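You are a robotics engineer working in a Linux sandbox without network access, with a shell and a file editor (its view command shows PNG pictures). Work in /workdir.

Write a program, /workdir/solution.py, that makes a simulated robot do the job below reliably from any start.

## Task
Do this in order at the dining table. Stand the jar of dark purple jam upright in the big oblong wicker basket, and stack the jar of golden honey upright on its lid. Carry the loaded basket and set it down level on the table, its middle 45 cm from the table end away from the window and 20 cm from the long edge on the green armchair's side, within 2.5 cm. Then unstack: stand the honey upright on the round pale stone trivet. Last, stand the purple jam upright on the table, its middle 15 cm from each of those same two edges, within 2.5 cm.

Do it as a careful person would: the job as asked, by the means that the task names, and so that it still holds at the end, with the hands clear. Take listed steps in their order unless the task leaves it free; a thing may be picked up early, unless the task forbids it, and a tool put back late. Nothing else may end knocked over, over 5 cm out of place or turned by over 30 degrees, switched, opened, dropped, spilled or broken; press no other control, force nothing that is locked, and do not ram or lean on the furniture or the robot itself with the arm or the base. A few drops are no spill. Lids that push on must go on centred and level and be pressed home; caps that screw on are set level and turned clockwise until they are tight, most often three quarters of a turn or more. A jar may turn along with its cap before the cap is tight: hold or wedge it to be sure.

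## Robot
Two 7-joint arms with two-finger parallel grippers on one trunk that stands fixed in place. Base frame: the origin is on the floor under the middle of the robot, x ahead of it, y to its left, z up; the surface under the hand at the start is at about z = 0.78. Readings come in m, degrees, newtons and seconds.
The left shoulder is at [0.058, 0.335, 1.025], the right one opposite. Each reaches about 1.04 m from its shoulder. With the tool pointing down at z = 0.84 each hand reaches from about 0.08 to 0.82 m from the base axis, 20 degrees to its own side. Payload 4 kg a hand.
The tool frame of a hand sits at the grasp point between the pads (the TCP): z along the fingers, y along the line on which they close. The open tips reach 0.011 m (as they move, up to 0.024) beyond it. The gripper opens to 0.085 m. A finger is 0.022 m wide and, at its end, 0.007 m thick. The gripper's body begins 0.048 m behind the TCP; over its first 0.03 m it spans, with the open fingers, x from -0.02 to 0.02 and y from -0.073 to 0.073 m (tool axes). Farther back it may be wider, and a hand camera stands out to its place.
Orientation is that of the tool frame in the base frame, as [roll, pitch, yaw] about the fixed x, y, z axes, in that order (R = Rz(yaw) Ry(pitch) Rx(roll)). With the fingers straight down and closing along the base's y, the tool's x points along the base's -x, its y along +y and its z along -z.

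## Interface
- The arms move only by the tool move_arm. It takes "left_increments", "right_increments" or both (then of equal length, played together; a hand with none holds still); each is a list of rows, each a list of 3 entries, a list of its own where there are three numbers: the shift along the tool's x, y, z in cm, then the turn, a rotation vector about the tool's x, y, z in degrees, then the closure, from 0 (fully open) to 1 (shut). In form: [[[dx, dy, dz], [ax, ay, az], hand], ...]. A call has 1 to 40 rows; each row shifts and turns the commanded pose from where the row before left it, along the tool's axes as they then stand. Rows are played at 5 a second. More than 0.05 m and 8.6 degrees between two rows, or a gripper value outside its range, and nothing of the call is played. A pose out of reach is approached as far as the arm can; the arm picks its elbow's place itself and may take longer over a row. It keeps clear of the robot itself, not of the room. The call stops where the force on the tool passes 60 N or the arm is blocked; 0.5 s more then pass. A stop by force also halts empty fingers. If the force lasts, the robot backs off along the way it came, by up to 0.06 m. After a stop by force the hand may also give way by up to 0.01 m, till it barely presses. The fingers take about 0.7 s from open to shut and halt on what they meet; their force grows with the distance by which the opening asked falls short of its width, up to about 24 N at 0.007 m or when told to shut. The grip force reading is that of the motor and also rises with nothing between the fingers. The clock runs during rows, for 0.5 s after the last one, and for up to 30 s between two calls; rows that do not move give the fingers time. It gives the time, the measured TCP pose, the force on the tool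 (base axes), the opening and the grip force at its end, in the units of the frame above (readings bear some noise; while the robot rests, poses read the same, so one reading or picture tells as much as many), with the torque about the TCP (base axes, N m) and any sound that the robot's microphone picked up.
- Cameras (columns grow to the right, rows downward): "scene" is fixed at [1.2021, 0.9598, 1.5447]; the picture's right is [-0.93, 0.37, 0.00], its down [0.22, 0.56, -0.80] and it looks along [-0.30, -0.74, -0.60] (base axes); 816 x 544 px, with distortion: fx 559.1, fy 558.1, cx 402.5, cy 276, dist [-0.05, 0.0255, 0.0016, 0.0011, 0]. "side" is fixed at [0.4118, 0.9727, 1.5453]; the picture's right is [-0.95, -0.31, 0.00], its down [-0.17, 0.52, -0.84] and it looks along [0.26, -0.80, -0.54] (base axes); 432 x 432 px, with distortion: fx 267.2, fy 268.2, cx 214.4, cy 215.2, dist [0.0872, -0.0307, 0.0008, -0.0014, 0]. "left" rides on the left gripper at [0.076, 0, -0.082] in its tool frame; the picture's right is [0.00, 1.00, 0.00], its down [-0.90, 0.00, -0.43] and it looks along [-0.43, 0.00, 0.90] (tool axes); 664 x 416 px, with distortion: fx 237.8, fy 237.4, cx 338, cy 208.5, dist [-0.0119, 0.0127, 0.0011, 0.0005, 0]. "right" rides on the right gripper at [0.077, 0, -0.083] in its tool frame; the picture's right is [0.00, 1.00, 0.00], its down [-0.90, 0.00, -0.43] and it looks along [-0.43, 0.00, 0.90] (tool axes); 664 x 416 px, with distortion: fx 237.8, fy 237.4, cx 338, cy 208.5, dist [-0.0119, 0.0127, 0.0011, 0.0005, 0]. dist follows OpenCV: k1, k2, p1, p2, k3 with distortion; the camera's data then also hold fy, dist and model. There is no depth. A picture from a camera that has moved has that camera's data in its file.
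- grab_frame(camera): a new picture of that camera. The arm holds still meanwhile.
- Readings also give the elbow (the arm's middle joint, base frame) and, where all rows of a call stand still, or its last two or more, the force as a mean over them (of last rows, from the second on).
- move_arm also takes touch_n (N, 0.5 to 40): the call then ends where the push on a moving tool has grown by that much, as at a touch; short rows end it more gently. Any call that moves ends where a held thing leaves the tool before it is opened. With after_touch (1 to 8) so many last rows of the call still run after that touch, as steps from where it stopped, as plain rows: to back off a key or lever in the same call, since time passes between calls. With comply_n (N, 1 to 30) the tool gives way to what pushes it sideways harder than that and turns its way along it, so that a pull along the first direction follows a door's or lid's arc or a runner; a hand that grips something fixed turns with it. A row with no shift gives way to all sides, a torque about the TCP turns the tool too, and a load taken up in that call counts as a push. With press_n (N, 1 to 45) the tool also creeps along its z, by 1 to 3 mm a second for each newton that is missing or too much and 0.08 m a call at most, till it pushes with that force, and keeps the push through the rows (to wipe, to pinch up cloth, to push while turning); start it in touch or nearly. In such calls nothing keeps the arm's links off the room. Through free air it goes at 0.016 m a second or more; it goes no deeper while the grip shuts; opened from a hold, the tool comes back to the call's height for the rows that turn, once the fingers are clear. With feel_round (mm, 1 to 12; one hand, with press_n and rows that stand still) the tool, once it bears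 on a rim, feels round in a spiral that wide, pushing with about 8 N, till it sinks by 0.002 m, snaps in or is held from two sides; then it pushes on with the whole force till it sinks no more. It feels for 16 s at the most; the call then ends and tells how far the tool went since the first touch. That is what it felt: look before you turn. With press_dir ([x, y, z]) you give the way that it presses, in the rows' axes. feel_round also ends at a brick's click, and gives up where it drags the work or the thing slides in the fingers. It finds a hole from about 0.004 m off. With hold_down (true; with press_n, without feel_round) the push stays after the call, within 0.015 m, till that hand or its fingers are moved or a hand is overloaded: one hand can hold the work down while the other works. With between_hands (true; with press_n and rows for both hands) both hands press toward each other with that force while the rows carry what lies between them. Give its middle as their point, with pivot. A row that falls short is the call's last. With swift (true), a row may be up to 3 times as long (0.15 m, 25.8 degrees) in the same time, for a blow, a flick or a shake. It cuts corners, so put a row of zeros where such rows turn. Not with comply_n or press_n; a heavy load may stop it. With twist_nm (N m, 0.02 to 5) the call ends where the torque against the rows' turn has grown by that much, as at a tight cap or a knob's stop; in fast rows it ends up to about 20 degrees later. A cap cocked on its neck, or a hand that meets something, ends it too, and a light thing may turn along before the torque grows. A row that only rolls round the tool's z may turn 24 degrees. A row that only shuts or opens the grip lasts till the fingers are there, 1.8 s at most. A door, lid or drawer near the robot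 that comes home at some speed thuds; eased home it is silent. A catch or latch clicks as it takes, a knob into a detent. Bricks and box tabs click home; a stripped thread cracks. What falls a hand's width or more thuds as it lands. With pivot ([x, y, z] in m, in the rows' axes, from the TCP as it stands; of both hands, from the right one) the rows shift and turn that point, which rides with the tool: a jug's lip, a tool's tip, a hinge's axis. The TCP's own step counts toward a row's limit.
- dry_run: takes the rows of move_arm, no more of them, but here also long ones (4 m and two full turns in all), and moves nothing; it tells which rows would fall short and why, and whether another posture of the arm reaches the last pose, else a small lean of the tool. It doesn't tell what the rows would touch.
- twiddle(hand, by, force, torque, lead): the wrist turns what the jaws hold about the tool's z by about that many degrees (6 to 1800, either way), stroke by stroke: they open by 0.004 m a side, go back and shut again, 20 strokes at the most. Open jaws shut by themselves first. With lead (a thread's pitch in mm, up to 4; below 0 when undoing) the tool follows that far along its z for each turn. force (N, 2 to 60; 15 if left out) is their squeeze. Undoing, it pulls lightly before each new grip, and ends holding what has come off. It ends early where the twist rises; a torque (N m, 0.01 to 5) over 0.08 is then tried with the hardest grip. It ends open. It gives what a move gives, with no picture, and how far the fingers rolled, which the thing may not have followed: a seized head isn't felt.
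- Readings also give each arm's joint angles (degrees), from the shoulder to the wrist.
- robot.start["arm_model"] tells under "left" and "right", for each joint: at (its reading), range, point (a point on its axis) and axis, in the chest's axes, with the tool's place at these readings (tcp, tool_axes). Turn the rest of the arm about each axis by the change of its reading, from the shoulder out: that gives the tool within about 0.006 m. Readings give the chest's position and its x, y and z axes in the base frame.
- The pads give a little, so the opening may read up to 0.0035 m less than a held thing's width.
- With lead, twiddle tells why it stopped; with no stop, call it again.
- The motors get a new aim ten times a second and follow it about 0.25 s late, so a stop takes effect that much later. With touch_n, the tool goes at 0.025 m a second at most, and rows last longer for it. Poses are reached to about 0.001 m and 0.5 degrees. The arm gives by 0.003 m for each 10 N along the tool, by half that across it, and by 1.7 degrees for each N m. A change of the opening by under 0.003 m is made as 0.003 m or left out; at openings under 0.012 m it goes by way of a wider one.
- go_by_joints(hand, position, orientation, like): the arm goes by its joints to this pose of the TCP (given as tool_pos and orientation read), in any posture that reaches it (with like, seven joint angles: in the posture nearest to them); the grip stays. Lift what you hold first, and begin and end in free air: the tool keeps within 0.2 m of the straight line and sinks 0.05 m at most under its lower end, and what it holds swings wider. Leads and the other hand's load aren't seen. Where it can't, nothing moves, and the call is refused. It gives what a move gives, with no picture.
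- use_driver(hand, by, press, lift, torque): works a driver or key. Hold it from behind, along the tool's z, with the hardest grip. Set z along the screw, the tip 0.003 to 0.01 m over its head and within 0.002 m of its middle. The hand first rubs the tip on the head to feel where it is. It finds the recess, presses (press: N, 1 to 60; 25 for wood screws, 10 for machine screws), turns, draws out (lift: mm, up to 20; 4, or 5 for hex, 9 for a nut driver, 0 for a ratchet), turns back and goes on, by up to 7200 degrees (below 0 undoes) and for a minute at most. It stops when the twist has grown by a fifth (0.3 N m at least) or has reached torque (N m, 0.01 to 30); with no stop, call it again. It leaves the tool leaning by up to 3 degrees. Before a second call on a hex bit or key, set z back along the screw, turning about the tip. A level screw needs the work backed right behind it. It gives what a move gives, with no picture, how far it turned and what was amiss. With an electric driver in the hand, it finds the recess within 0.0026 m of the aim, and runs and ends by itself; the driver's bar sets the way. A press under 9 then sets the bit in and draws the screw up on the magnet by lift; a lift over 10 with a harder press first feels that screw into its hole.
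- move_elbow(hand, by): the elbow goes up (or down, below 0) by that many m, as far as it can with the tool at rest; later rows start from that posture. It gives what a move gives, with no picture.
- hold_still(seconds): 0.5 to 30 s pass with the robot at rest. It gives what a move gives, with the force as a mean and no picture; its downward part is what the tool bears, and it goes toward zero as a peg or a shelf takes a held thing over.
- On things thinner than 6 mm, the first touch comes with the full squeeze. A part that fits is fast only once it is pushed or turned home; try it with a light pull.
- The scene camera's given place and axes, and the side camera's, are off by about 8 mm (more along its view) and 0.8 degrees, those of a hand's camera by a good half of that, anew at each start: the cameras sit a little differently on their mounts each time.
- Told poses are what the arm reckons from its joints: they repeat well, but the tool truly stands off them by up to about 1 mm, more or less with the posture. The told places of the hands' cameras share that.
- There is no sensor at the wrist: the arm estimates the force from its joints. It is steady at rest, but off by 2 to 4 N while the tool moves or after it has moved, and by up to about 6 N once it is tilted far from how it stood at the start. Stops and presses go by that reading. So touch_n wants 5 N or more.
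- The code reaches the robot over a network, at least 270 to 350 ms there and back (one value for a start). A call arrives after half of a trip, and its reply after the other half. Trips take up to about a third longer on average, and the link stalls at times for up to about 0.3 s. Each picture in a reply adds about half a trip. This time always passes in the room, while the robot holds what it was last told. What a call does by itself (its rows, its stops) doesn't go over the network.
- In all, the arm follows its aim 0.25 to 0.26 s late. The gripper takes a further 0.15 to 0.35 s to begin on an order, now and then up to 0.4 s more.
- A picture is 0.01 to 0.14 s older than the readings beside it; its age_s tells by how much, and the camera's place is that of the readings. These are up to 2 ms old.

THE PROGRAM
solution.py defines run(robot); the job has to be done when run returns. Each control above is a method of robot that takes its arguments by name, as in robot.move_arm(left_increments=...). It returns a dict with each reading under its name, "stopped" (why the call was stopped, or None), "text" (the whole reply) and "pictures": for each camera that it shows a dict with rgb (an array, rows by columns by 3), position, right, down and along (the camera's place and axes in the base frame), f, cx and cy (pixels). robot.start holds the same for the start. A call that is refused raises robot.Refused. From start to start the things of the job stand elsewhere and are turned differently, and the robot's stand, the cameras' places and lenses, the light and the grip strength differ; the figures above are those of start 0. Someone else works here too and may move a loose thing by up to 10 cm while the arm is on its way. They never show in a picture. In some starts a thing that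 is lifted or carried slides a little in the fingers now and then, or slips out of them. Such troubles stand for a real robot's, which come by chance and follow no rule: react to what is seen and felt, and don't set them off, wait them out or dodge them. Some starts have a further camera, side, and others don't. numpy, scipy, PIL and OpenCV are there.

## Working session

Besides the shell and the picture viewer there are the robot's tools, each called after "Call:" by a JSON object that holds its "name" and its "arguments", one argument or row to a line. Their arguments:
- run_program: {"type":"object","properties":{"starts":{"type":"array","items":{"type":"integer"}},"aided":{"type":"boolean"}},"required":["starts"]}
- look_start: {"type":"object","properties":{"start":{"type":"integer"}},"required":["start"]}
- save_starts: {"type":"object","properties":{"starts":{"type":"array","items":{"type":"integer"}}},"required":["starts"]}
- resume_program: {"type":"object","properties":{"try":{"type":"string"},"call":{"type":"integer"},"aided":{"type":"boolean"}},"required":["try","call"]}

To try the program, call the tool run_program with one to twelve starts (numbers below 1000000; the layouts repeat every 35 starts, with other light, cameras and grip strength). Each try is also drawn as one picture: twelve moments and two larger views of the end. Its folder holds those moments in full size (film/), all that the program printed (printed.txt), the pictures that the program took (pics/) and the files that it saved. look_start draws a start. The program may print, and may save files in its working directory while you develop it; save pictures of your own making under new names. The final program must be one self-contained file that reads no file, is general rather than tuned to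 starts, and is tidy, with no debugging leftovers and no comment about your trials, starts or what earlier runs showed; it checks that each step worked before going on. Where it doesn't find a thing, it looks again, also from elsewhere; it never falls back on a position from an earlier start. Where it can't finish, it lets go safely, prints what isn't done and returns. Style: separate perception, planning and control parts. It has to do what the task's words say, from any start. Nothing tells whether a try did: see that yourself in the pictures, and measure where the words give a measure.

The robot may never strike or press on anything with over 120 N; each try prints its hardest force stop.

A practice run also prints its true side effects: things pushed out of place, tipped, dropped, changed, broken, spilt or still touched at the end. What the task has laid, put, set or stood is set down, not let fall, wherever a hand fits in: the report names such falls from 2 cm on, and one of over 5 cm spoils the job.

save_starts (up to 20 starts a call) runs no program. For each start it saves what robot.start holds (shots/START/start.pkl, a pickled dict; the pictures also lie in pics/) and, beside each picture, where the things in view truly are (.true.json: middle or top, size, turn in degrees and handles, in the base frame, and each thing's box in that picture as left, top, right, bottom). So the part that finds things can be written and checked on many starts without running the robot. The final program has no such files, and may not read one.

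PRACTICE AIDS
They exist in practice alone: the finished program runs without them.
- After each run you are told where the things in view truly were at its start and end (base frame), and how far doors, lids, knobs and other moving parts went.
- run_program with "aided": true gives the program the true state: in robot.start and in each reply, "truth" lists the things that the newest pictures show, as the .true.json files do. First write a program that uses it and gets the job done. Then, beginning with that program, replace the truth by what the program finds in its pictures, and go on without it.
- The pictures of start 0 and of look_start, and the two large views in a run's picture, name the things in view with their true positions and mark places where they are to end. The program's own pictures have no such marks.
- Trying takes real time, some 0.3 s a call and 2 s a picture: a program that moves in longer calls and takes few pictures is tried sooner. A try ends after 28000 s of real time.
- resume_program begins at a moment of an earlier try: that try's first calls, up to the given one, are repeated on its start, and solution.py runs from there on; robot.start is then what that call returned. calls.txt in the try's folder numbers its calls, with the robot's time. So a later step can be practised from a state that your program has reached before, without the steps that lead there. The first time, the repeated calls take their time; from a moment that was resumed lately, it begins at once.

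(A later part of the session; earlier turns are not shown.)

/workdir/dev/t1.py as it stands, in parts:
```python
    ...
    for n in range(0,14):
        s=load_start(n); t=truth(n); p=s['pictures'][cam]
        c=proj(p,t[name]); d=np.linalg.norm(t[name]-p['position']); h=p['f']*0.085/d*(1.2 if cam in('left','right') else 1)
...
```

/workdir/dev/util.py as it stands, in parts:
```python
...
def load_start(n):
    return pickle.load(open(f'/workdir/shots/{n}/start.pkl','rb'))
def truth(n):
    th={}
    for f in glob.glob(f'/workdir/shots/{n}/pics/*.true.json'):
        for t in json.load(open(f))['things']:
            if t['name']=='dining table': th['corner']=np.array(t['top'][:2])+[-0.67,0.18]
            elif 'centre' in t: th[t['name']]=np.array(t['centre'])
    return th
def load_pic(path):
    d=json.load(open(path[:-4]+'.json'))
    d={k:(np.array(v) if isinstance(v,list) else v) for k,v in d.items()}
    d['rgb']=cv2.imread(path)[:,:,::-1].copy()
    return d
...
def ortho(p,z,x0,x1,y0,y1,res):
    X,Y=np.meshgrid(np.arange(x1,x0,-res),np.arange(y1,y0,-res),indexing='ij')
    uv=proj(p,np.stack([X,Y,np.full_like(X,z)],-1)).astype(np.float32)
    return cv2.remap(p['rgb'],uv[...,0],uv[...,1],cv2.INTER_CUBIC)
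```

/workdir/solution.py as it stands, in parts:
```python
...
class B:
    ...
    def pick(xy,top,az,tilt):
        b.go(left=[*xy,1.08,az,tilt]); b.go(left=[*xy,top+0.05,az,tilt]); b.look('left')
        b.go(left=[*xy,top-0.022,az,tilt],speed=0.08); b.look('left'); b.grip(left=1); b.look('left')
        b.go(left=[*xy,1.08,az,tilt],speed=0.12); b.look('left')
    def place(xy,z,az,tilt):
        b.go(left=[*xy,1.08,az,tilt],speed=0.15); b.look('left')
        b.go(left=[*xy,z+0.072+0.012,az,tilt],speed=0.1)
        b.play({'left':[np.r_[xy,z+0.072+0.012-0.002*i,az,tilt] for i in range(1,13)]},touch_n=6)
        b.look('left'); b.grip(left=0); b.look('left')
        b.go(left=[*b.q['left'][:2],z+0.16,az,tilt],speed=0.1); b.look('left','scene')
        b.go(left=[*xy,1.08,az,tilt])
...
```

View /workdir/pics/g.png

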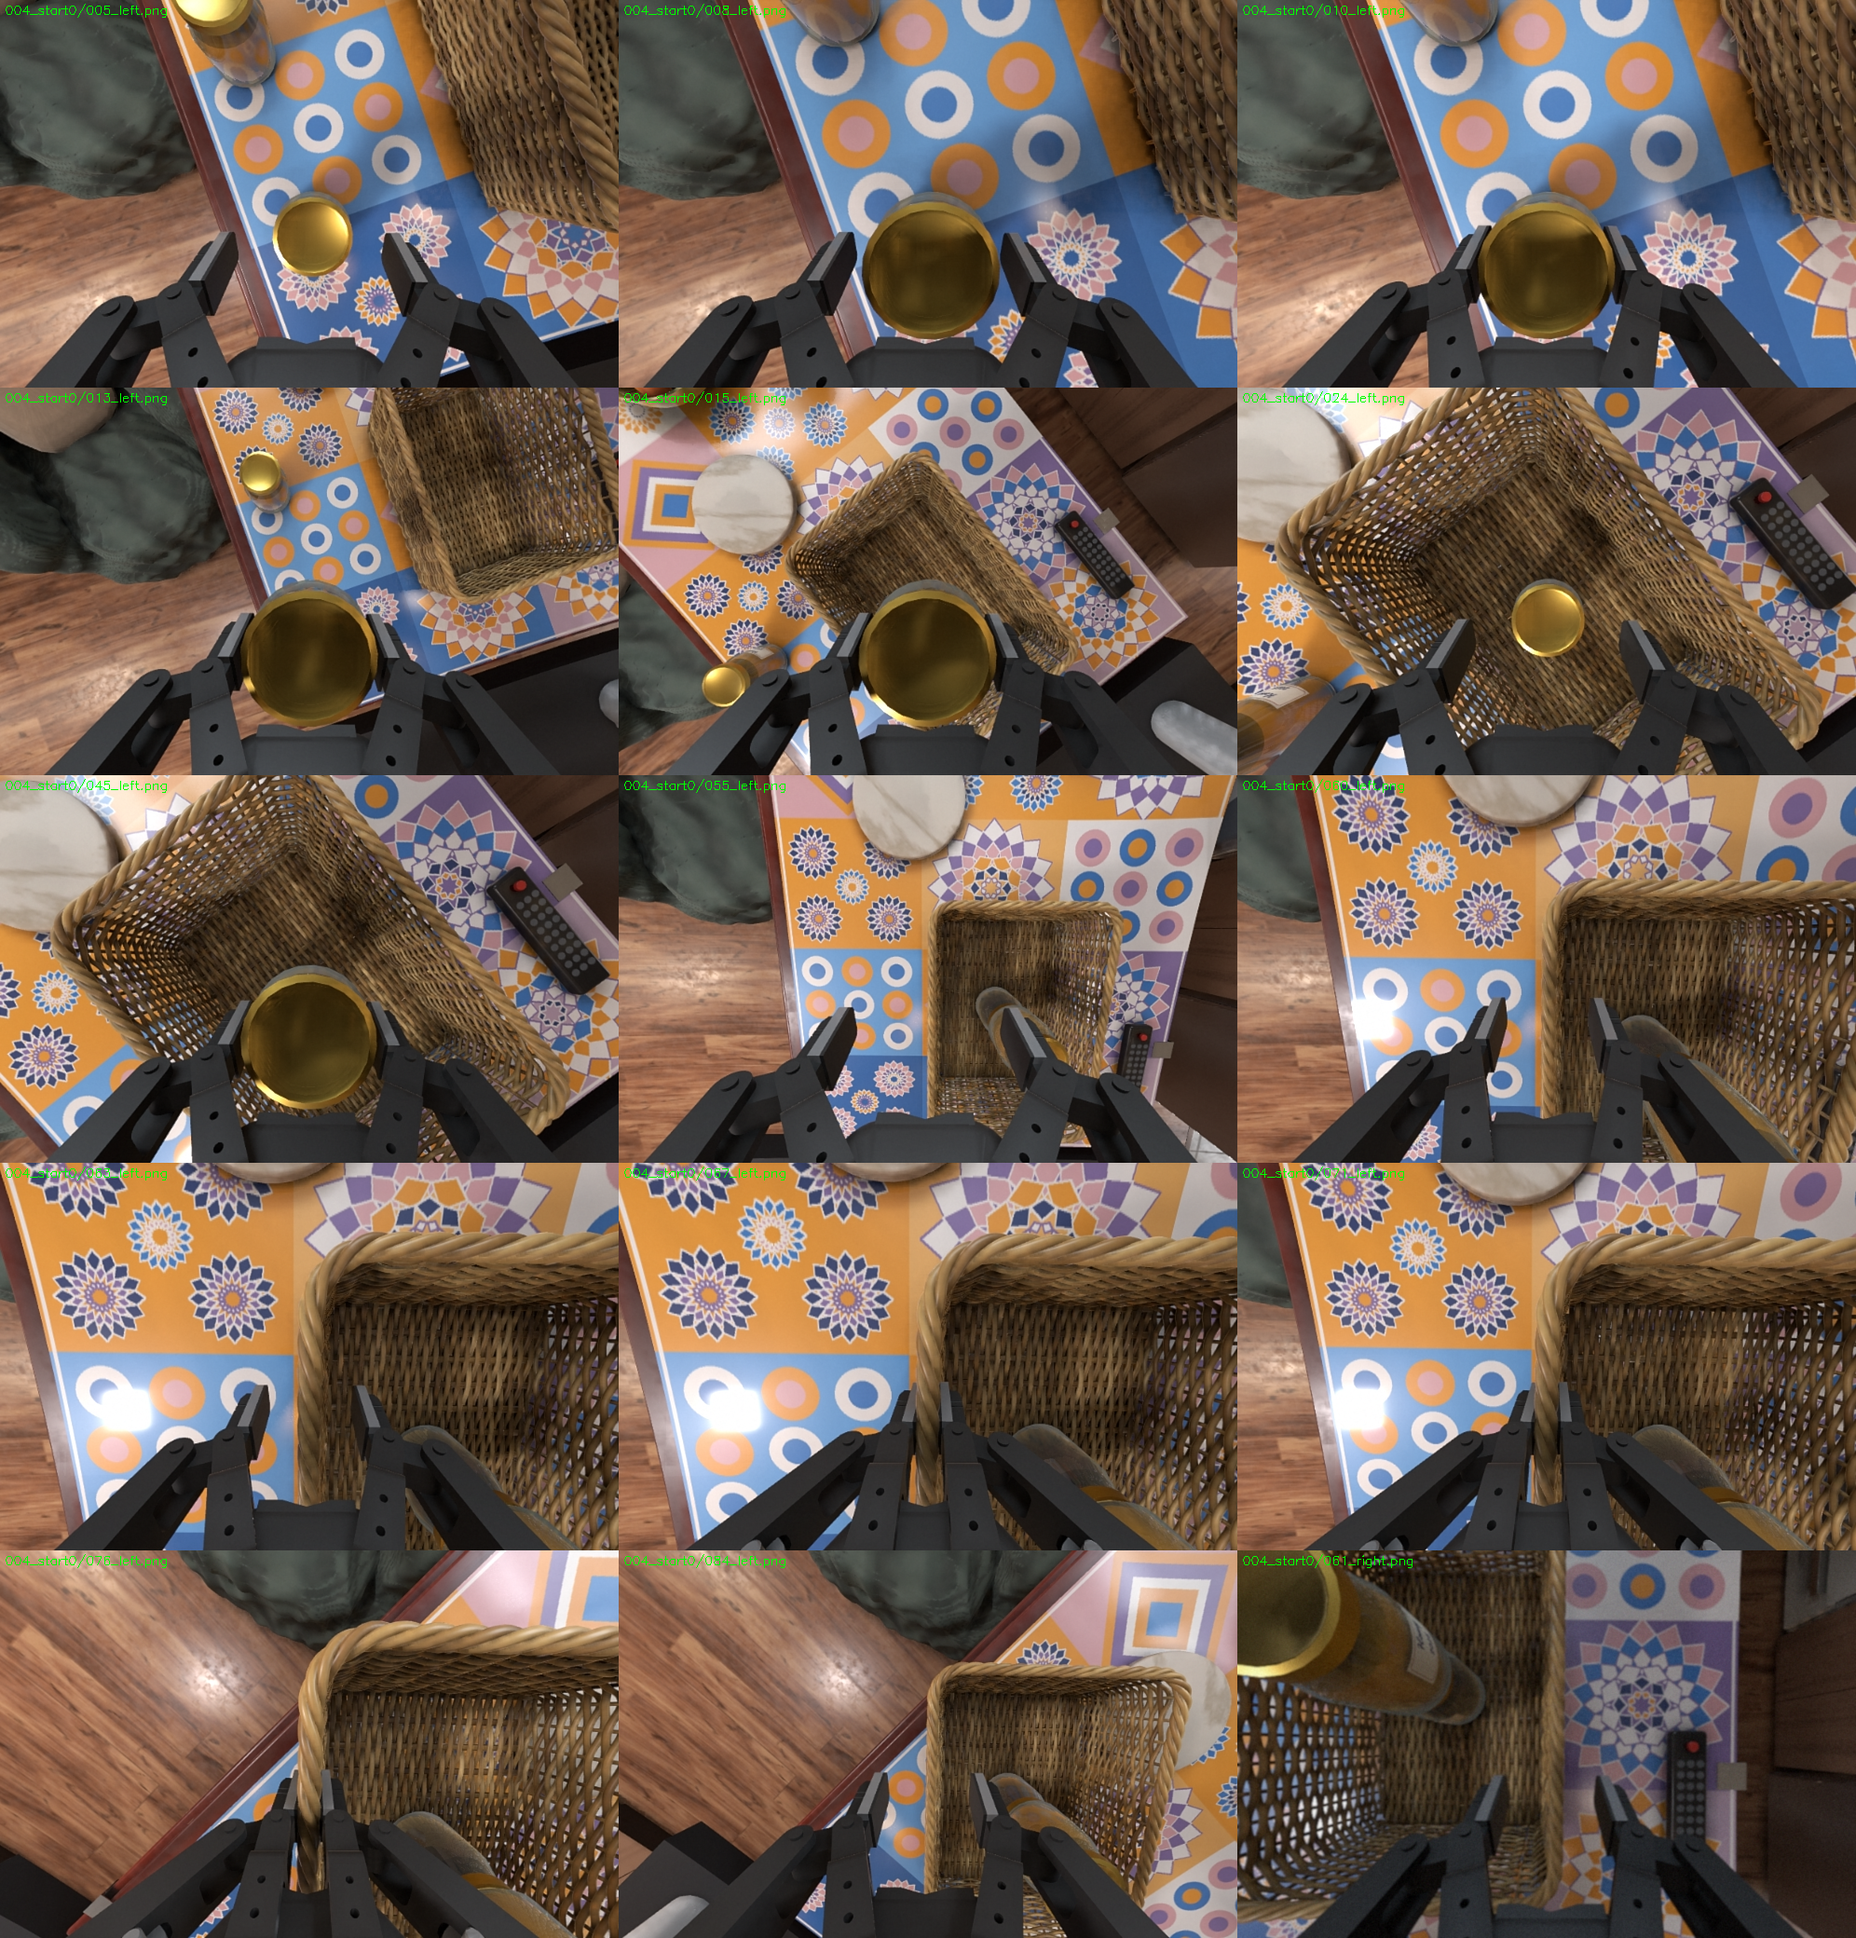

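```bash
cd /workdir/dev; cat > t2.py <<'E'
from util import *
def ticks(im,x1,y1,res,step=0.01):
    for k in range(0,200):
        i=int(round(k*step/res))
        if i<im.shape[0]: cv2.line(im,(0,i),(12 if k%5==0 else 5,i),(0,255,0),1)
        if i<im.shape[1]: cv2.line(im,(i,0),(i,12 if k%5==0 else 5),(0,255,0),1)
        if k%5==0:
            cv2.putText(im,f'{x1-k*step:.2f}',(14,i+4),0,0.4,(0,255,0)); cv2.putText(im,f'{y1-k*step:.2f}',(i-15,24),0,0.4,(0,255,0))
    return im
ims=[]
p=load_pic('/workdir/runs/003_start0/pics/010_left.png')
for z in (0.781,0.903):
    ims.append(ticks(ortho(p,z,0.36,0.80,-0.26,0.06,0.0006),0.80,0.06,0.0006))
p=load_pic('/workdir/runs/004_start0/pics/055_left.png')
ims.append(ticks(ortho(p,0.903,0.36,0.80,-0.26,0.06,0.0006),0.80,0.06,0.0006))
top=np.hstack(ims)
a=load_start(3)['pictures']['scene']['rgb'][0:260,260:460]
b=load_start(4)['pictures']['scene']['rgb'][30:260,480:680]
c=load_start(2)['pictures']['scene']['rgb'][0:150,260:500]
d=load_start(13)['pictures']['scene']['rgb'][0:260,150:400]
r=np.hstack([cv2.resize(i,(int(450*i.shape[1]/i.shape[0]),450),interpolation=cv2.INTER_CUBIC) for i in (a,b,c,d)])
r=(255*(r/255.)**0.6).astype(np.uint8)
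r=cv2.resize(r,(top.shape[1],int(450*top.shape[1]/r.shape[1])))
cv2.imwrite('/workdir/pics/g.png',np.vstack([top,r])[:,:,::-1])
E
python3 t2.py
```

```text
(no output)
```

View /workdir/pics/g.png

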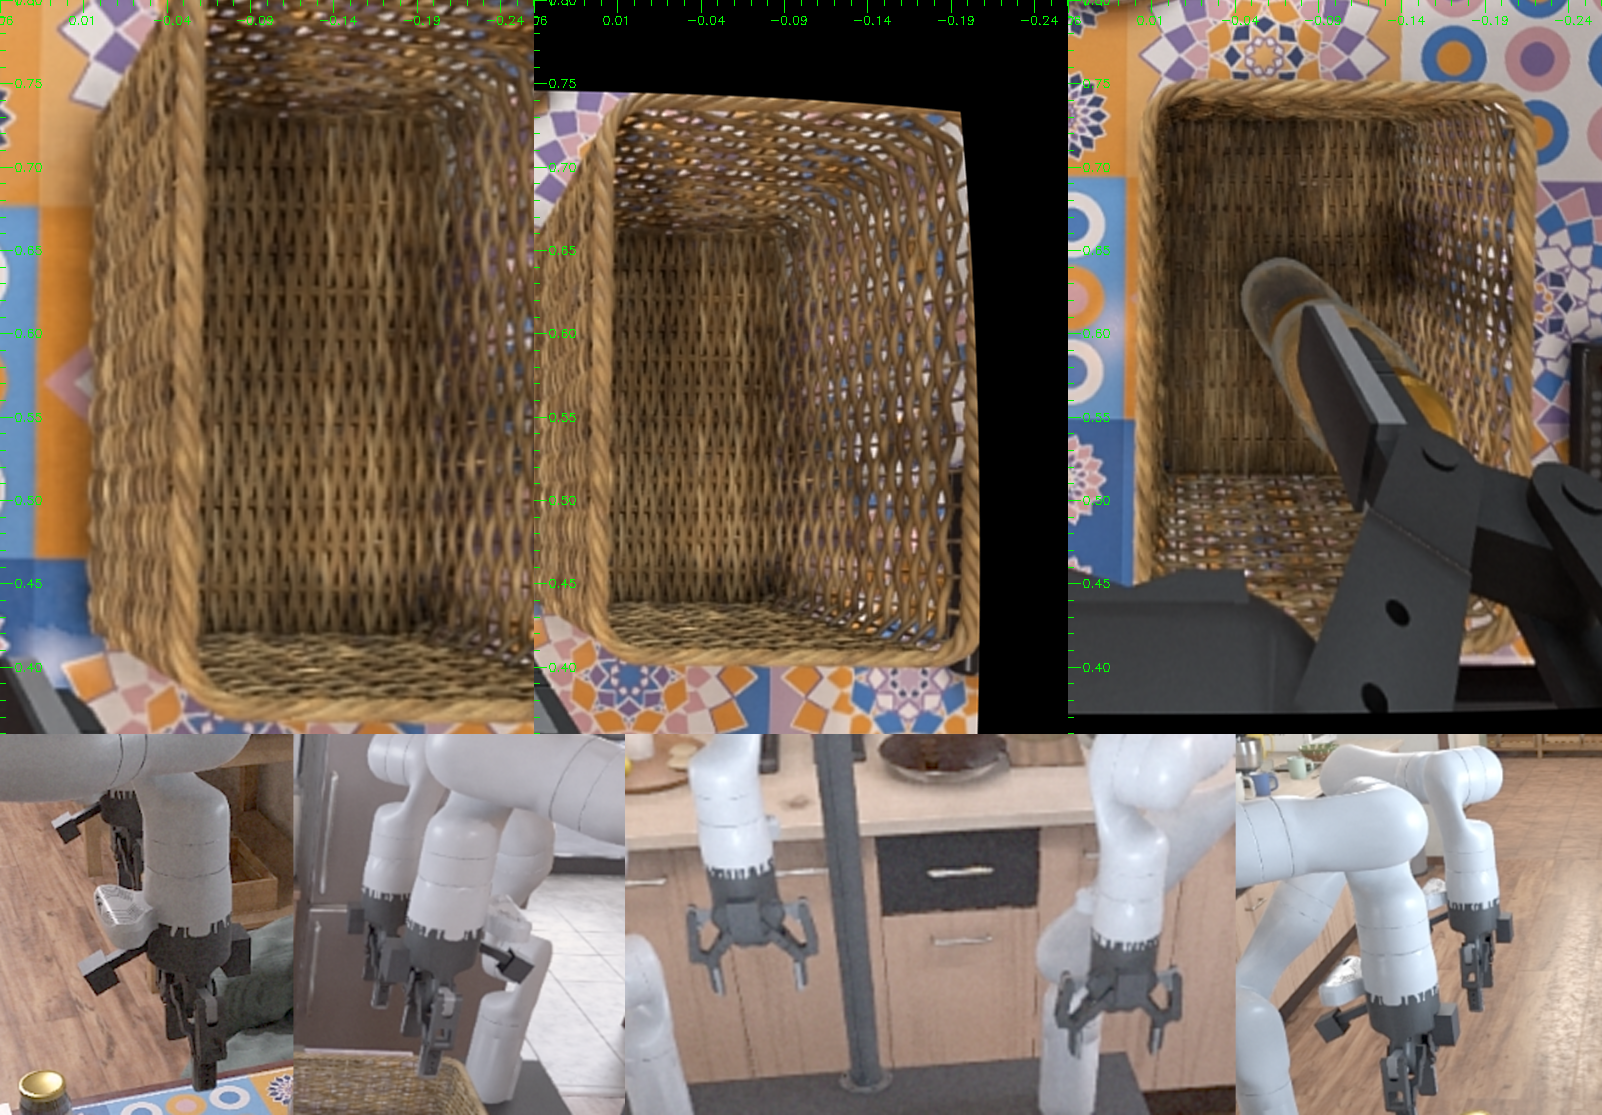

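```bash
mkdir -p /workdir/src; cd /workdir/src; cat > a_head.py <<'E'
"""Stack two jars in a wicker basket, carry the basket, and unstack the jars.

The file has four parts: shared geometry, perception (hand cameras), planning
(reach and clearance) and control (arm motion and the steps of the job).
Lengths are in metres and angles in degrees, in the robot's base frame.
"""
from dataclasses import dataclass, field, replace

import cv2
import numpy as np
from scipy import ndimage
from scipy.optimize import least_squares
from scipy.spatial.transform import Rotation

# ----------------------------------------------------------------------------
# The things, the job's measures, and shared geometry
# ----------------------------------------------------------------------------

HANDS = ("left", "right")
UP = np.array([0.0, 0.0, 1.0])

TABLE_Z = 0.78
JAR_HEIGHT, JAR_RADIUS = 0.094, 0.035
TRIVET_HEIGHT, TRIVET_RADIUS = 0.019, 0.09
BASKET_HEIGHT, BASKET_FLOOR, BASKET_WALL = 0.13, 0.008, 0.012
BASKET_RIM = np.array([0.18, 0.125])     # half length and half width, outside
BASKET_FOOT = np.array([0.165, 0.11])
BASKET_CORNER = 0.025
RIM_Z = TABLE_Z + BASKET_HEIGHT

BASKET_SPOT = (0.45, 0.20)               # from the table's end and its long edge
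JAM_SPOT = (0.15, 0.15)


class Setback(Exception):
    """A step did not go as planned; the scene has to be looked at afresh."""


def heading(angle):
    """Horizontal unit vector(s) at this angle from the base's x axis."""
    angle = np.radians(angle)
    return np.stack([np.cos(angle), np.sin(angle)], axis=-1)


def turned(xy, angle):
    """Horizontal vector(s) turned anticlockwise."""
    xy, (cos, sin) = np.asarray(xy), np.moveaxis(heading(angle), -1, 0)
    return np.stack([cos * xy[..., 0] - sin * xy[..., 1],
                     sin * xy[..., 0] + cos * xy[..., 1]], axis=-1)


def bearing(xy):
    xy = np.asarray(xy)
    return np.degrees(np.arctan2(xy[..., 1], xy[..., 0]))


def wrapped(angle, period=360.0):
    return (angle + period / 2) % period - period / 2


def length(vectors):
    return np.linalg.norm(vectors, axis=-1)


def at_height(xy, z):
    xy = np.asarray(xy, float)
    return np.concatenate([xy, np.broadcast_to(z, xy.shape[:-1])[..., None]], axis=-1)


def outside_oblong(xy, half, corner=BASKET_CORNER):
    """Signed distance from an oblong with round corners, centred on the origin."""
    over = np.abs(xy) - (half - corner)
    return length(np.maximum(over, 0)) + np.minimum(over.max(axis=-1), 0) - corner


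def make_pose(point, azimuth, lean, roll=0.0):
    """Tool pose(s) as [x, y, z, azimuth, lean, roll].

    With no lean and no roll the fingers point down and the camera is on the
    side of the azimuth. A lean swings the fingertips toward the azimuth; a roll
    then tips the whole hand sideways, about that horizontal direction.
    """
    return np.stack(np.broadcast_arrays(*np.moveaxis(np.asarray(point, float), -1, 0),
                                        azimuth, lean, roll), axis=-1)


def tool_axes(pose):
    """Rotation matrix (columns: the tool's x, y, z) of pose(s)."""
    angles = pose[..., [3, 5, 4]].reshape(-1, 3) * [1, 1, -1]
    matrices = Rotation.from_euler("ZXY", angles, degrees=True).as_matrix() * [1, -1, -1]
    return matrices.reshape(pose.shape[:-1] + (3, 3))


def shifted(pose, shift):
    pose = np.array(pose, float)
    pose[..., :3] += shift
    return pose


def backed(pose, distance):
    """The pose drawn back along the fingers."""
    return shifted(pose, -distance * tool_axes(pose)[..., 2])


def raised(pose, z):
    """The pose lifted straight up to at least this height."""
    pose = np.array(pose, float)
    pose[..., 2] = np.maximum(pose[..., 2], z)
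    return pose


@dataclass(frozen=True)
class Placement:
    """A frame on the table top: the basket's middle or the table's corner."""
    xy: np.ndarray
    yaw: float

    def to_base(self, local):
        return self.xy + turned(local, self.yaw)

    def to_local(self, xy):
        return turned(np.asarray(xy) - self.xy, -self.yaw)


@dataclass
class World:
    """Where the things are believed to be. Jars are given by their foot's middle."""
    table: Placement = None
    basket: Placement = None
    trivet: np.ndarray = None
    jars: dict = field(default_factory=dict)

    def spot(self, from_edges):
        """The point at these distances from the table's end and its long edge."""
        return self.table.to_base([from_edges[0], -from_edges[1]])

    def seat(self, name):
        """Where a jar's foot goes on the named support."""
        if name == "basket":
            return at_height(self.basket.xy, TABLE_Z + BASKET_FLOOR)
        if name == "trivet":
            return at_height(self.trivet, TABLE_Z + TRIVET_HEIGHT)
        if name == "table":
            return at_height(self.spot(JAM_SPOT), TABLE_Z)
        return self.jars[name] + JAR_HEIGHT * UP

    def in_basket(self, xy):
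        return outside_oblong(self.basket.to_local(xy[:2]), BASKET_FOOT) < 0

    def without(self, jar):
        return replace(self, jars={name: foot for name, foot in self.jars.items() if name != jar})

    def with_basket_at(self, place):
        """The world after the basket has been moved with all that stands in it."""
        jars = {name: at_height(place.to_base(self.basket.to_local(foot[:2])), foot[2])
                if self.in_basket(foot) else foot for name, foot in self.jars.items()}
        return replace(self, basket=place, jars=jars)


E
cat > c_plan.py <<'E'
# ----------------------------------------------------------------------------
# Planning
# ----------------------------------------------------------------------------

OPEN_GAP = 0.085
TRAVEL_Z = 1.03          # an empty hand passes over everything at this height
STAND_OFF = 0.085        # a hand takes its last look from this far behind a grip
JAR_GRIP = JAR_HEIGHT - 0.024            # height of the grip over a jar's foot
JAR_TRAVEL_Z = RIM_Z + 0.025 + JAR_GRIP  # a held jar passes over the basket's rim
RIM_GRIP_Z = RIM_Z - 0.02
RIM_GRIP_HALF = BASKET_RIM - 0.008       # the wall's middle at the height of the grip
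RIM_GRIP_GAP = 0.05
WALL_FLARE = 6.0
CARRY_LIFT = 0.04
PARKS = {"left": make_pose([0.30, 0.56, 1.15], -40.0, 20.0),
         "right": make_pose([0.30, -0.56, 1.15], 40.0, 20.0)}


def penalty(margin, comfortable):
    """0 for a comfortable margin, rising to 1 as it is used up, then infinite."""
    return np.where(margin < 0, np.inf, np.clip(1 - margin / comfortable, 0, 1) ** 2)


def hand_spheres(gap):
    """Spheres (x, y, z, radius in the tool frame) that cover a hand; fingers first."""
    fingers = [(0, side * (gap / 2 + 0.005), z, 0.011)
               for side in (-1, 1) for z in (0.004, -0.014, -0.032)]
    links = [sphere for side in (-1, 1) for sphere in (
        (0, side * (gap / 2 + 0.011), -0.06, 0.02), (0, side * 0.03, -0.085, 0.026),
        (0.06, side * 0.025, -0.16, 0.028))]
    body = [(0, 0, -0.068, 0.02), (0, 0, -0.11, 0.04), (-0.04, 0, -0.115, 0.027),
            (0.082, 0, -0.095, 0.026), (0, 0, -0.16, 0.042), (0, 0, -0.21, 0.045),
            (0, 0, -0.26, 0.048), (0, 0, -0.31, 0.05)]
    return np.array(fingers + links + body)


FINGER_SPHERES = 6


def placed_spheres(poses, spheres):
    """Centres of tool-frame spheres in the base frame, one set for each pose."""
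    return poses[..., None, :3] + spheres[:, :3] @ np.swapaxes(tool_axes(poses), -1, -2)


def outside_cylinder(points, foot, radius, height):
    aside = length(points[..., :2] - foot[:2]) - radius
    above = points[..., 2] - foot[2] - height
    return np.hypot(np.maximum(aside, 0), np.maximum(above, 0)) + np.minimum(np.maximum(aside, above), 0)


def outside_basket_wall(points, basket):
    share = np.clip((points[..., 2:] - TABLE_Z) / BASKET_HEIGHT, 0, 1)
    half = BASKET_FOOT + share * (BASKET_RIM - BASKET_FOOT) - BASKET_WALL / 2
    aside = outside_oblong(basket.to_local(points[..., :2]), half)
    above = np.maximum(points[..., 2] - RIM_Z + BASKET_WALL / 2, 0)
    return np.hypot(aside, above) - BASKET_WALL / 2


def hand_clearance(poses, world, gap, on_rim=False):
    """Least distance from the hand to the things; a hand on the rim may touch it."""
    spheres = hand_spheres(gap)
    points = placed_spheres(poses, spheres)
    wall = outside_basket_wall(points, world.basket)
    if on_rim:
        wall[..., :FINGER_SPHERES] = np.inf
        wall += 0.01
    distances = [wall, points[..., 2] - TABLE_Z + 0.01]
    distances += [outside_cylinder(points, foot, JAR_RADIUS, JAR_HEIGHT) for foot in world.jars.values()]
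    return (np.min(distances, axis=0) - spheres[:, 3]).min(axis=-1)


class ArmModel:
    """An arm as shoulder, raised elbow and wrist: enough to judge reach and room."""

    def __init__(self, start, hand):
        model = start["arm_model"][hand]
        to_base = lambda point: np.array(start["chest position"]) + np.array(point)
        self.shoulder, elbow, wrist = (to_base(model["point"][joint]) for joint in (1, 3, 5))
        self.upper_arm = length(elbow - self.shoulder)
        self.forearm = length(wrist - elbow)
        self.wrist_to_tool = length(to_base(model["tcp"]) - wrist)
        self.elbow_side = UP + [0, 0.3 * np.sign(self.shoulder[1]), 0]

    def bearing_to(self, point):
        return bearing(np.asarray(point)[..., :2] - self.shoulder[:2])

    def unwound(self, azimuth, point):
        """The azimuth as the wrist's last joint can take it at this point."""
        return self.bearing_to(point) + wrapped(azimuth - self.bearing_to(point))

    def elbow_and_wrist(self, poses):
        wrist = backed(poses, self.wrist_to_tool)[..., :3]
        span = length(wrist - self.shoulder)[..., None]
        along = (wrist - self.shoulder) / span
        out = self.elbow_side - (along @ self.elbow_side)[..., None] * along
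        run = (self.upper_arm ** 2 - self.forearm ** 2 + span ** 2) / (2 * span)
        rise = np.sqrt(np.maximum(self.upper_arm ** 2 - run ** 2, 0))
        return self.shoulder + run * along + rise * out / length(out)[..., None], wrist

    def strain(self, poses):
        """How near the poses come to the arm's limits; infinite beyond them."""
        elbow, wrist = self.elbow_and_wrist(poses)
        span = length(wrist - self.shoulder)
        forearm = (wrist - elbow) / length(wrist - elbow)[..., None]
        bend = np.degrees(np.arccos(np.clip(np.sum(forearm * tool_axes(poses)[..., 2], axis=-1), -1, 1)))
        twist = np.abs(poses[..., 3] - self.bearing_to(wrist))
        return (penalty(self.upper_arm + self.forearm - 0.01 - span, 0.045) + penalty(span - 0.265, 0.07)
                + penalty(length(wrist[..., :2] - self.shoulder[:2]) - 0.12, 0.12)
                + penalty(111 - bend, 15) + penalty(bend - 12, 20) + penalty(155 - twist, 50))

    def spheres(self, poses, gap):
        """Centres and radii of spheres that cover the hand and the forearm."""
        hand = hand_spheres(gap)
        elbow, wrist = self.elbow_and_wrist(poses)
        shares = np.linspace(0.15, 1, 6)[:, None]
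        forearm = wrist[..., None, :] + shares * (elbow - wrist)[..., None, :]
        return (np.concatenate([placed_spheres(poses, hand), forearm], axis=-2),
                np.concatenate([hand[:, 3], np.full(len(shares), 0.055)]))


@dataclass
class JarPlan:
    """How one hand moves a jar: its grip poses at the pick and at the seat."""
    cost: float
    hand: str
    pick: np.ndarray
    place: np.ndarray


@dataclass
class RimGrip:
    """A hand's hold on the basket's wall, in the basket's own frame."""
    xy: np.ndarray
    azimuth: float
    lean: float
    roll: float

    def pose(self, basket, lift=0.0):
        return make_pose(at_height(basket.to_base(self.xy), RIM_GRIP_Z + lift),
                         basket.yaw + self.azimuth, self.lean, self.roll)


@dataclass
class CarryPlan:
    """Where the basket goes, and each hand's hold on it."""
    cost: float
    goal: Placement
    grips: dict


def between(start, goal, share):
    """The basket's place(s) part of the way from start to goal."""
    share = np.asarray(share)
    return Placement(start.xy + share[..., None] * (goal.xy - start.xy),
                     start.yaw + share * (goal.yaw - start.yaw))


def peek_pose(place):
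    """A pose from which the camera sees a jar's seat past the jar in the hand."""
    back = 0.03 + 0.0026 * np.maximum(place[..., 4:5], 0)
    return raised(shifted(place, at_height(-back * heading(place[..., 3]), 0.04)), JAR_TRAVEL_Z)


class Planner:
    """Chooses hands, grips and the basket's final turn by reach and clearance."""

    LEANS = np.arange(0.0, 61.0, 5.0)
    AZIMUTHS = np.arange(-140.0, 141.0, 10.0)

    def __init__(self, start):
        self.arms = {hand: ArmModel(start, hand) for hand in HANDS}

    def jar_grips(self, hand, world, foot, leans, placing):
        """For each lean, the best grip on a jar that stands at foot, and its cost."""
        arm = self.arms[hand]
        grips = make_pose(foot + JAR_GRIP * UP, arm.bearing_to(foot) + self.AZIMUTHS, leans[:, None])
        near = backed(grips, STAND_OFF)
        over = raised(shifted(grips, 0.02 * UP), JAR_TRAVEL_Z)
        passed = [grips, near, raised(near, TRAVEL_Z), over] + [peek_pose(grips)] * placing
        touchy = [grips, backed(grips, STAND_OFF / 3), backed(grips, STAND_OFF * 2 / 3), near,
                  (grips + over) / 2]
        clearance = hand_clearance(np.array(touchy), world, OPEN_GAP).min(axis=0)
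        cost = (arm.strain(np.array(passed)).max(axis=0) + 2 * penalty(clearance - 0.002, 0.025)
                + 0.3 * (self.AZIMUTHS / 90) ** 2)
        best = cost.argmin(axis=1)
        return grips[np.arange(len(leans)), best], cost.min(axis=1)

    def plan_jar(self, world, jar, seat):
        """The easiest way to move the jar upright to the seat (a point), or None."""
        others, plans = world.without(jar), []
        for hand in HANDS:
            picks, pick_cost = self.jar_grips(hand, others, world.jars[jar], self.LEANS, False)
            places, place_cost = self.jar_grips(hand, others, seat, self.LEANS, True)
            cost = pick_cost + place_cost + 0.2 * ((self.LEANS - 20) / 25) ** 2
            best = cost.argmin()
            plans.append(JarPlan(cost[best], hand, picks[best], places[best]))
        plan = min(plans, key=lambda plan: plan.cost)
        return plan if np.isfinite(plan.cost) else None

    def plan_place(self, world, jar, seat, hand, lean):
        """The grip pose that stands a jar held with this lean on the seat, or None."""
        places, cost = self.jar_grips(hand, world.without(jar), seat, np.array([lean]), True)
        return places[0] if np.isfinite(cost[0]) else None

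    def rim_holds(self, hand, world, goal, xy, outward):
        """The best few ways for a hand to hold the wall at xy all the way to goal."""
        arm, start = self.arms[hand], world.basket
        sides, leans = (grid.ravel() for grid in np.meshgrid([-1.0, 1.0], np.arange(-30.0, 41.0, 10.0)))
        halfway = between(start, goal, 0.5)
        azimuths = arm.unwound(halfway.yaw + outward + 90 * sides, halfway.to_base(xy)) - halfway.yaw
        holds = RimGrip(xy, azimuths[:, None], leans[:, None], WALL_FLARE * sides[:, None])
        way = holds.pose(between(start, goal, np.linspace(0, 1, 5)), CARRY_LIFT)
        ends = shifted(way[:, [0, -1]], -CARRY_LIFT * UP)
        poses = np.concatenate([way, ends, raised(backed(ends, STAND_OFF), TRAVEL_Z)], axis=1)
        clearance = hand_clearance(np.array([ends[:, 0], backed(ends[:, 0], STAND_OFF / 2)]),
                                   world, RIM_GRIP_GAP, on_rim=True).min(axis=0)
        cost = arm.strain(poses).max(axis=1) + penalty(clearance - 0.004, 0.016) + 0.1 * ((leans - 10) / 30) ** 2
        return [(cost[k], RimGrip(xy, azimuths[k], leans[k], WALL_FLARE * sides[k]), poses[k])
                for k in np.argsort(cost)[:4] if np.isfinite(cost[k])]

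    def arms_apart(self, left_poses, right_poses, gap):
        left, left_radii = self.arms["left"].spheres(left_poses, gap)
        right, right_radii = self.arms["right"].spheres(right_poses, gap)
        return (length(left[..., :, None, :] - right[..., None, :, :]) - left_radii[:, None] - right_radii).min()

    def plan_carry_to(self, world, goal):
        """The best two-handed hold, at opposite points of the rim, or None."""
        stations = [(np.array([along, RIM_GRIP_HALF[1]]), 90.0) for along in np.linspace(-0.12, 0.12, 9)]
        stations += [(np.array([RIM_GRIP_HALF[0], across]), 0.0) for across in np.linspace(-0.06, 0.06, 3)]
        stations += [(-xy, outward + 180) for xy, outward in stations]
        best = CarryPlan(np.inf, goal, {})
        for xy, outward in stations:
            if turned(xy, (world.basket.yaw + goal.yaw) / 2)[1] < 0.03:
                continue
            rights = self.rim_holds("right", world, goal, -xy, outward + 180)
            for left_cost, left, left_poses in self.rim_holds("left", world, goal, xy, outward):
                for right_cost, right, right_poses in rights:
                    cost = left_cost + right_cost
                    if cost < best.cost:
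                        cost += 2 * penalty(self.arms_apart(left_poses, right_poses, RIM_GRIP_GAP) - 0.03, 0.06)
                    if cost < best.cost:
                        best = CarryPlan(float(cost), goal, {"left": left, "right": right})
        return best if best.grips else None

    def basket_goals(self, world):
        """Places within the job's tolerance that leave the trivet free, with their costs."""
        spot, goals = world.spot(BASKET_SPOT), []
        for turn in np.arange(-90.0, 91.0, 7.5):
            yaw = world.basket.yaw + turn
            trivet = Placement(spot, yaw).to_local(world.trivet)
            away = -np.sign(trivet) * np.maximum(np.abs(trivet) - BASKET_FOOT + BASKET_CORNER, 1e-6)
            for shift in (0.0, 0.005, 0.01, 0.014):
                goal = Placement(spot + shift * turned(away / length(away), yaw), yaw)
                room = outside_oblong(goal.to_local(world.trivet), BASKET_FOOT) - TRIVET_RADIUS
                cost = 2 * penalty(room - 0.005, 0.015) + 0.5 * (shift / 0.014) ** 2 + 0.6 * abs(turn) / 90
                goals.append((float(cost), goal))
        return sorted((entry for entry in goals if np.isfinite(entry[0])), key=lambda entry: entry[0])

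    def plan_carry(self, world):
        """The easiest carry after which the honey can be stood on the trivet, or None."""
        best = None
        for cost, goal in self.basket_goals(world):
            if best and cost >= best.cost:
                break
            after = world.with_basket_at(goal)
            unstack = self.plan_jar(after, "honey", after.seat("trivet"))
            if unstack is None or (best and cost + unstack.cost >= best.cost):
                continue
            carry = self.plan_carry_to(world, goal)
            if carry and (best is None or cost + unstack.cost + carry.cost < best.cost):
                best = replace(carry, cost=cost + unstack.cost + carry.cost)
        return best


E
cd ../dev; cat > t3.py <<'E'
from util import *
import time
exec(open('../src/a_head.py').read()+open('../src/c_plan.py').read())
np.set_printoptions(precision=3,suppress=True)
def f(p): return 'None' if p is None else f'{p.hand[0]} {p.cost:.2f} lean{p.pick[4]:.0f} az{p.pick[3]:.0f}>{p.place[3]:.0f}'
for n in range(25):
    s=load_start(n); t=truth(n); P=Planner(s)
    w=World(Placement(t['corner'],0.),Placement(t['wicker basket'][:2],0.),t['round trivet'][:2],{'jam':at_height(t['jar of plum jam'][:2],.78),'honey':at_height(t['jar of honey'][:2],.78)})
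    t0=time.time()
    a=P.plan_jar(w,'jam',w.seat('basket')); w.jars['jam']=w.seat('basket')
    b=P.plan_jar(w,'honey',w.seat('jam')); w.jars['honey']=w.seat('jam')
    c=P.plan_carry(w)
    if c is None: print(n,f(a),'|',f(b),'| NO CARRY',len(P.basket_goals(w))); continue
    w=w.with_basket_at(c.goal)
    d=P.plan_jar(w,'honey',w.seat('trivet')); w.jars['honey']=w.seat('trivet')
    e=P.plan_jar(w,'jam',w.seat('table'))
    room=outside_oblong(c.goal.to_local(w.trivet), BASKET_FOOT) - TRIVET_RADIUS
    print(n,f(a),'|',f(b),'| carry %.2f yaw %.0f sh %.3f room %.3f'%(c.cost,c.goal.yaw,length(c.goal.xy-w.spot(BASKET_SPOT)),room),c.grips['left'].xy,[(int(g.azimuth),int(g.lean)) for g in c.grips.values()],'|',f(d),'|',f(e),'%.1fs'%(time.time()-t0))
E
python3 t3.py
```

```text
0 r 0.01 lean20 az52>14 | l 0.00 lean20 az-12>-40 | carry 1.66 yaw 45 sh 0.005 room 0.021 [0.06  0.117] [(0, 10), (0, 20)] | r 1.18 lean60 az16>44 | r 0.04 lean25 az36>27 3.4s
1 r 0.01 lean15 az49>13 | l 0.03 lean30 az-20>-47 | carry 0.26 yaw 0 sh 0.000 room 0.065 [-0.03   0.117] [(0, 10), (0, 10)] | r 0.26 lean45 az18>6 | r 0.03 lean20 az38>41 1.6s
2 l 0.01 lean15 az-13>-40 | l 0.08 lean15 az-72>-40 | carry 0.64 yaw 30 sh 0.000 room 0.052 [0.06  0.117] [(0, 10), (0, 10)] | l 0.44 lean50 az4>1 | r 0.04 lean25 az41>34 4.6s
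3 r 0.04 lean10 az62>4 | l 0.00 lean20 az-25>-58 | carry 1.00 yaw -68 sh 0.010 room 0.033 [-0.12   0.117] [(0, 20), (0, 10)] | l 0.28 lean40 az-6>-28 | r 0.02 lean15 az35>49 2.3s
4 r 0.04 lean10 az66>35 | l 0.01 lean15 az-7>-51 | carry 0.91 yaw 52 sh 0.005 room 0.021 [0.172 0.   ] [(-90, 20), (90, 0)] | r 0.48 lean55 az21>58 | r 0.04 lean25 az41>34 1.6s
5 l 0.01 lean15 az-1>-54 | l 0.04 lean10 az-50>-54 | carry 1.17 yaw -68 sh 0.005 room 0.046 [-0.12   0.117] [(0, 20), (0, 10)] | l 0.64 lean50 az-2>-39 | r 0.03 lean20 az38>41 6.7s
6 l 0.07 lean5 az-22>-64 | l 0.00 lean20 az-12>-64 | carry 1.02 yaw -68 sh 0.000 room 0.045 [-0.12   0.117] [(0, 20), (0, 10)] | l 0.53 lean55 az-12>-47 | r 0.03 lean20 az38>42 5.1s
7 l 0.04 lean10 az-44>-56 | l 0.01 lean15 az-20>-56 | carry 0.49 yaw 38 sh 0.000 room 0.036 [0.172 0.   ] [(-90, 30), (90, -10)] | r 0.15 lean40 az21>14 | r 0.04 lean25 az41>34 1.2s
8 r 0.02 lean15 az52>13 | l 0.00 lean20 az-7>-47 | carry 0.82 yaw 45 sh 0.005 room 0.019 [0.12  0.117] [(0, 10), (0, 10)] | r 0.36 lean50 az21>57 | r 0.04 lean25 az41>34 1.5s
9 l 0.01 lean15 az-2>-45 | l 0.01 lean15 az-26>-45 | carry 0.65 yaw 45 sh 0.000 room 0.027 [0.12  0.117] [(0, 10), (0, 10)] | r 0.35 lean45 az21>46 | r 0.04 lean25 az41>34 1.3s
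10 l 0.03 lean10 az-17>-53 | l 0.00 lean20 az-2>-53 | carry 1.74 yaw 60 sh 0.014 room 0.014 [ 0.172 -0.06 ] [(-90, 30), (90, 0)] | l 0.50 lean25 az-16>-19 | r 0.04 lean25 az42>34 0.6s
11 l 0.02 lean15 az6>-53 | r 0.01 lean15 az54>28 | carry 0.77 yaw 38 sh 0.000 room 0.050 [0.172 0.   ] [(-89, 40), (90, -10)] | l 0.38 lean50 az3>1 | r 0.04 lean25 az41>34 4.9s
12 l 0.03 lean15 az-10>-59 | l 0.01 lean25 az-11>-49 | carry 0.58 yaw 38 sh 0.005 room 0.022 [0.172 0.   ] [(-89, 30), (90, -20)] | r 0.12 lean35 az41>35 | r 0.04 lean25 az41>34 1.0s
13 l 0.04 lean10 az2>-46 | l 0.06 lean30 az-17>-26 | carry 0.38 yaw 0 sh 0.000 room 0.065 [0.    0.117] [(0, 10), (0, 10)] | r 0.38 lean50 az21>-1 | r 0.04 lean25 az41>34 2.1s
14 l 0.02 lean15 az9>-50 | l 0.00 lean20 az-8>-50 | carry 2.78 yaw -68 sh 0.014 room 0.039 [-0.06   0.117] [(0, 30), (0, 10)] | l 1.52 lean55 az-0>-38 | r 0.05 lean25 az46>27 6.8s
15 r 0.05 lean10 az67>25 | l 0.00 lean20 az-1>-38 | carry 0.46 yaw 0 sh 0.000 room 0.065 [0.06  0.117] [(0, 10), (0, 10)] | r 0.46 lean55 az24>2 | r 0.07 lean30 az44>36 2.8s
16 r 0.04 lean15 az24>22 | l 0.00 lean20 az-7>-42 | carry 0.73 yaw 38 sh 0.000 room 0.059 [0.12  0.117] [(0, 20), (0, 10)] | l 0.47 lean50 az3>1 | r 0.04 lean25 az41>34 5.6s
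17 l 0.00 lean20 az-2>-46 | l 0.01 lean20 az-13>-46 | carry 0.37 yaw 0 sh 0.000 room 0.065 [0.    0.117] [(0, 10), (0, 10)] | r 0.37 lean50 az21>-1 | r 0.04 lean25 az41>34 2.2s
18 r 0.03 lean20 az57>1 | l 0.04 lean15 az-55>-47 | carry 1.42 yaw 45 sh 0.000 room 0.027 [0.172 0.   ] [(-89, 40), (90, 0)] | r 1.01 lean55 az19>45 | r 0.08 lean30 az39>30 2.8s
19 r 0.03 lean10 az58>46 | l 0.00 lean20 az-17>-49 | carry 1.98 yaw -75 sh 0.010 room 0.020 [-0.03   0.117] [(0, 30), (0, -10)] | l 0.43 lean30 az-7>-22 | r 0.04 lean25 az41>34 2.2s
20 l 0.01 lean15 az-22>-54 | l 0.00 lean20 az-10>-54 | carry 3.12 yaw 60 sh 0.014 room 0.013 [ 0.172 -0.06 ] [(-89, 30), (90, -10)] | r 1.61 lean55 az17>55 | r 0.04 lean25 az37>27 1.1s
21 l 0.08 lean5 az-47>-62 | l 0.02 lean15 az18>-62 | carry 2.68 yaw 68 sh 0.014 room 0.008 [ 0.172 -0.06 ] [(-90, 30), (90, -10)] | l 0.43 lean25 az-16>-18 | r 0.04 lean25 az42>34 0.4s
22 l 0.01 lean15 az-12>-52 | r 0.01 lean15 az53>37 | carry 0.48 yaw 45 sh 0.000 room 0.034 [0.172 0.   ] [(-90, 30), (90, 0)] | l 0.10 lean35 az8>2 | r 0.07 lean30 az44>36 1.1s
23 r 0.02 lean20 az58>5 | l 0.04 lean10 az-42>-44 | carry 2.34 yaw -68 sh 0.010 room 0.050 [-0.12   0.117] [(0, 30), (0, 0)] | l 1.23 lean55 az4>-34 | l 0.07 lean5 az-16>-21 6.8s
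24 l 0.07 lean15 az-74>-54 | l 0.00 lean20 az-24>-54 | carry 1.24 yaw -68 sh 0.010 room 0.029 [-0.12   0.117] [(0, 20), (0, 10)] | l 0.49 lean40 az2>-34 | r 0.05 lean25 az51>34 3.2s
```

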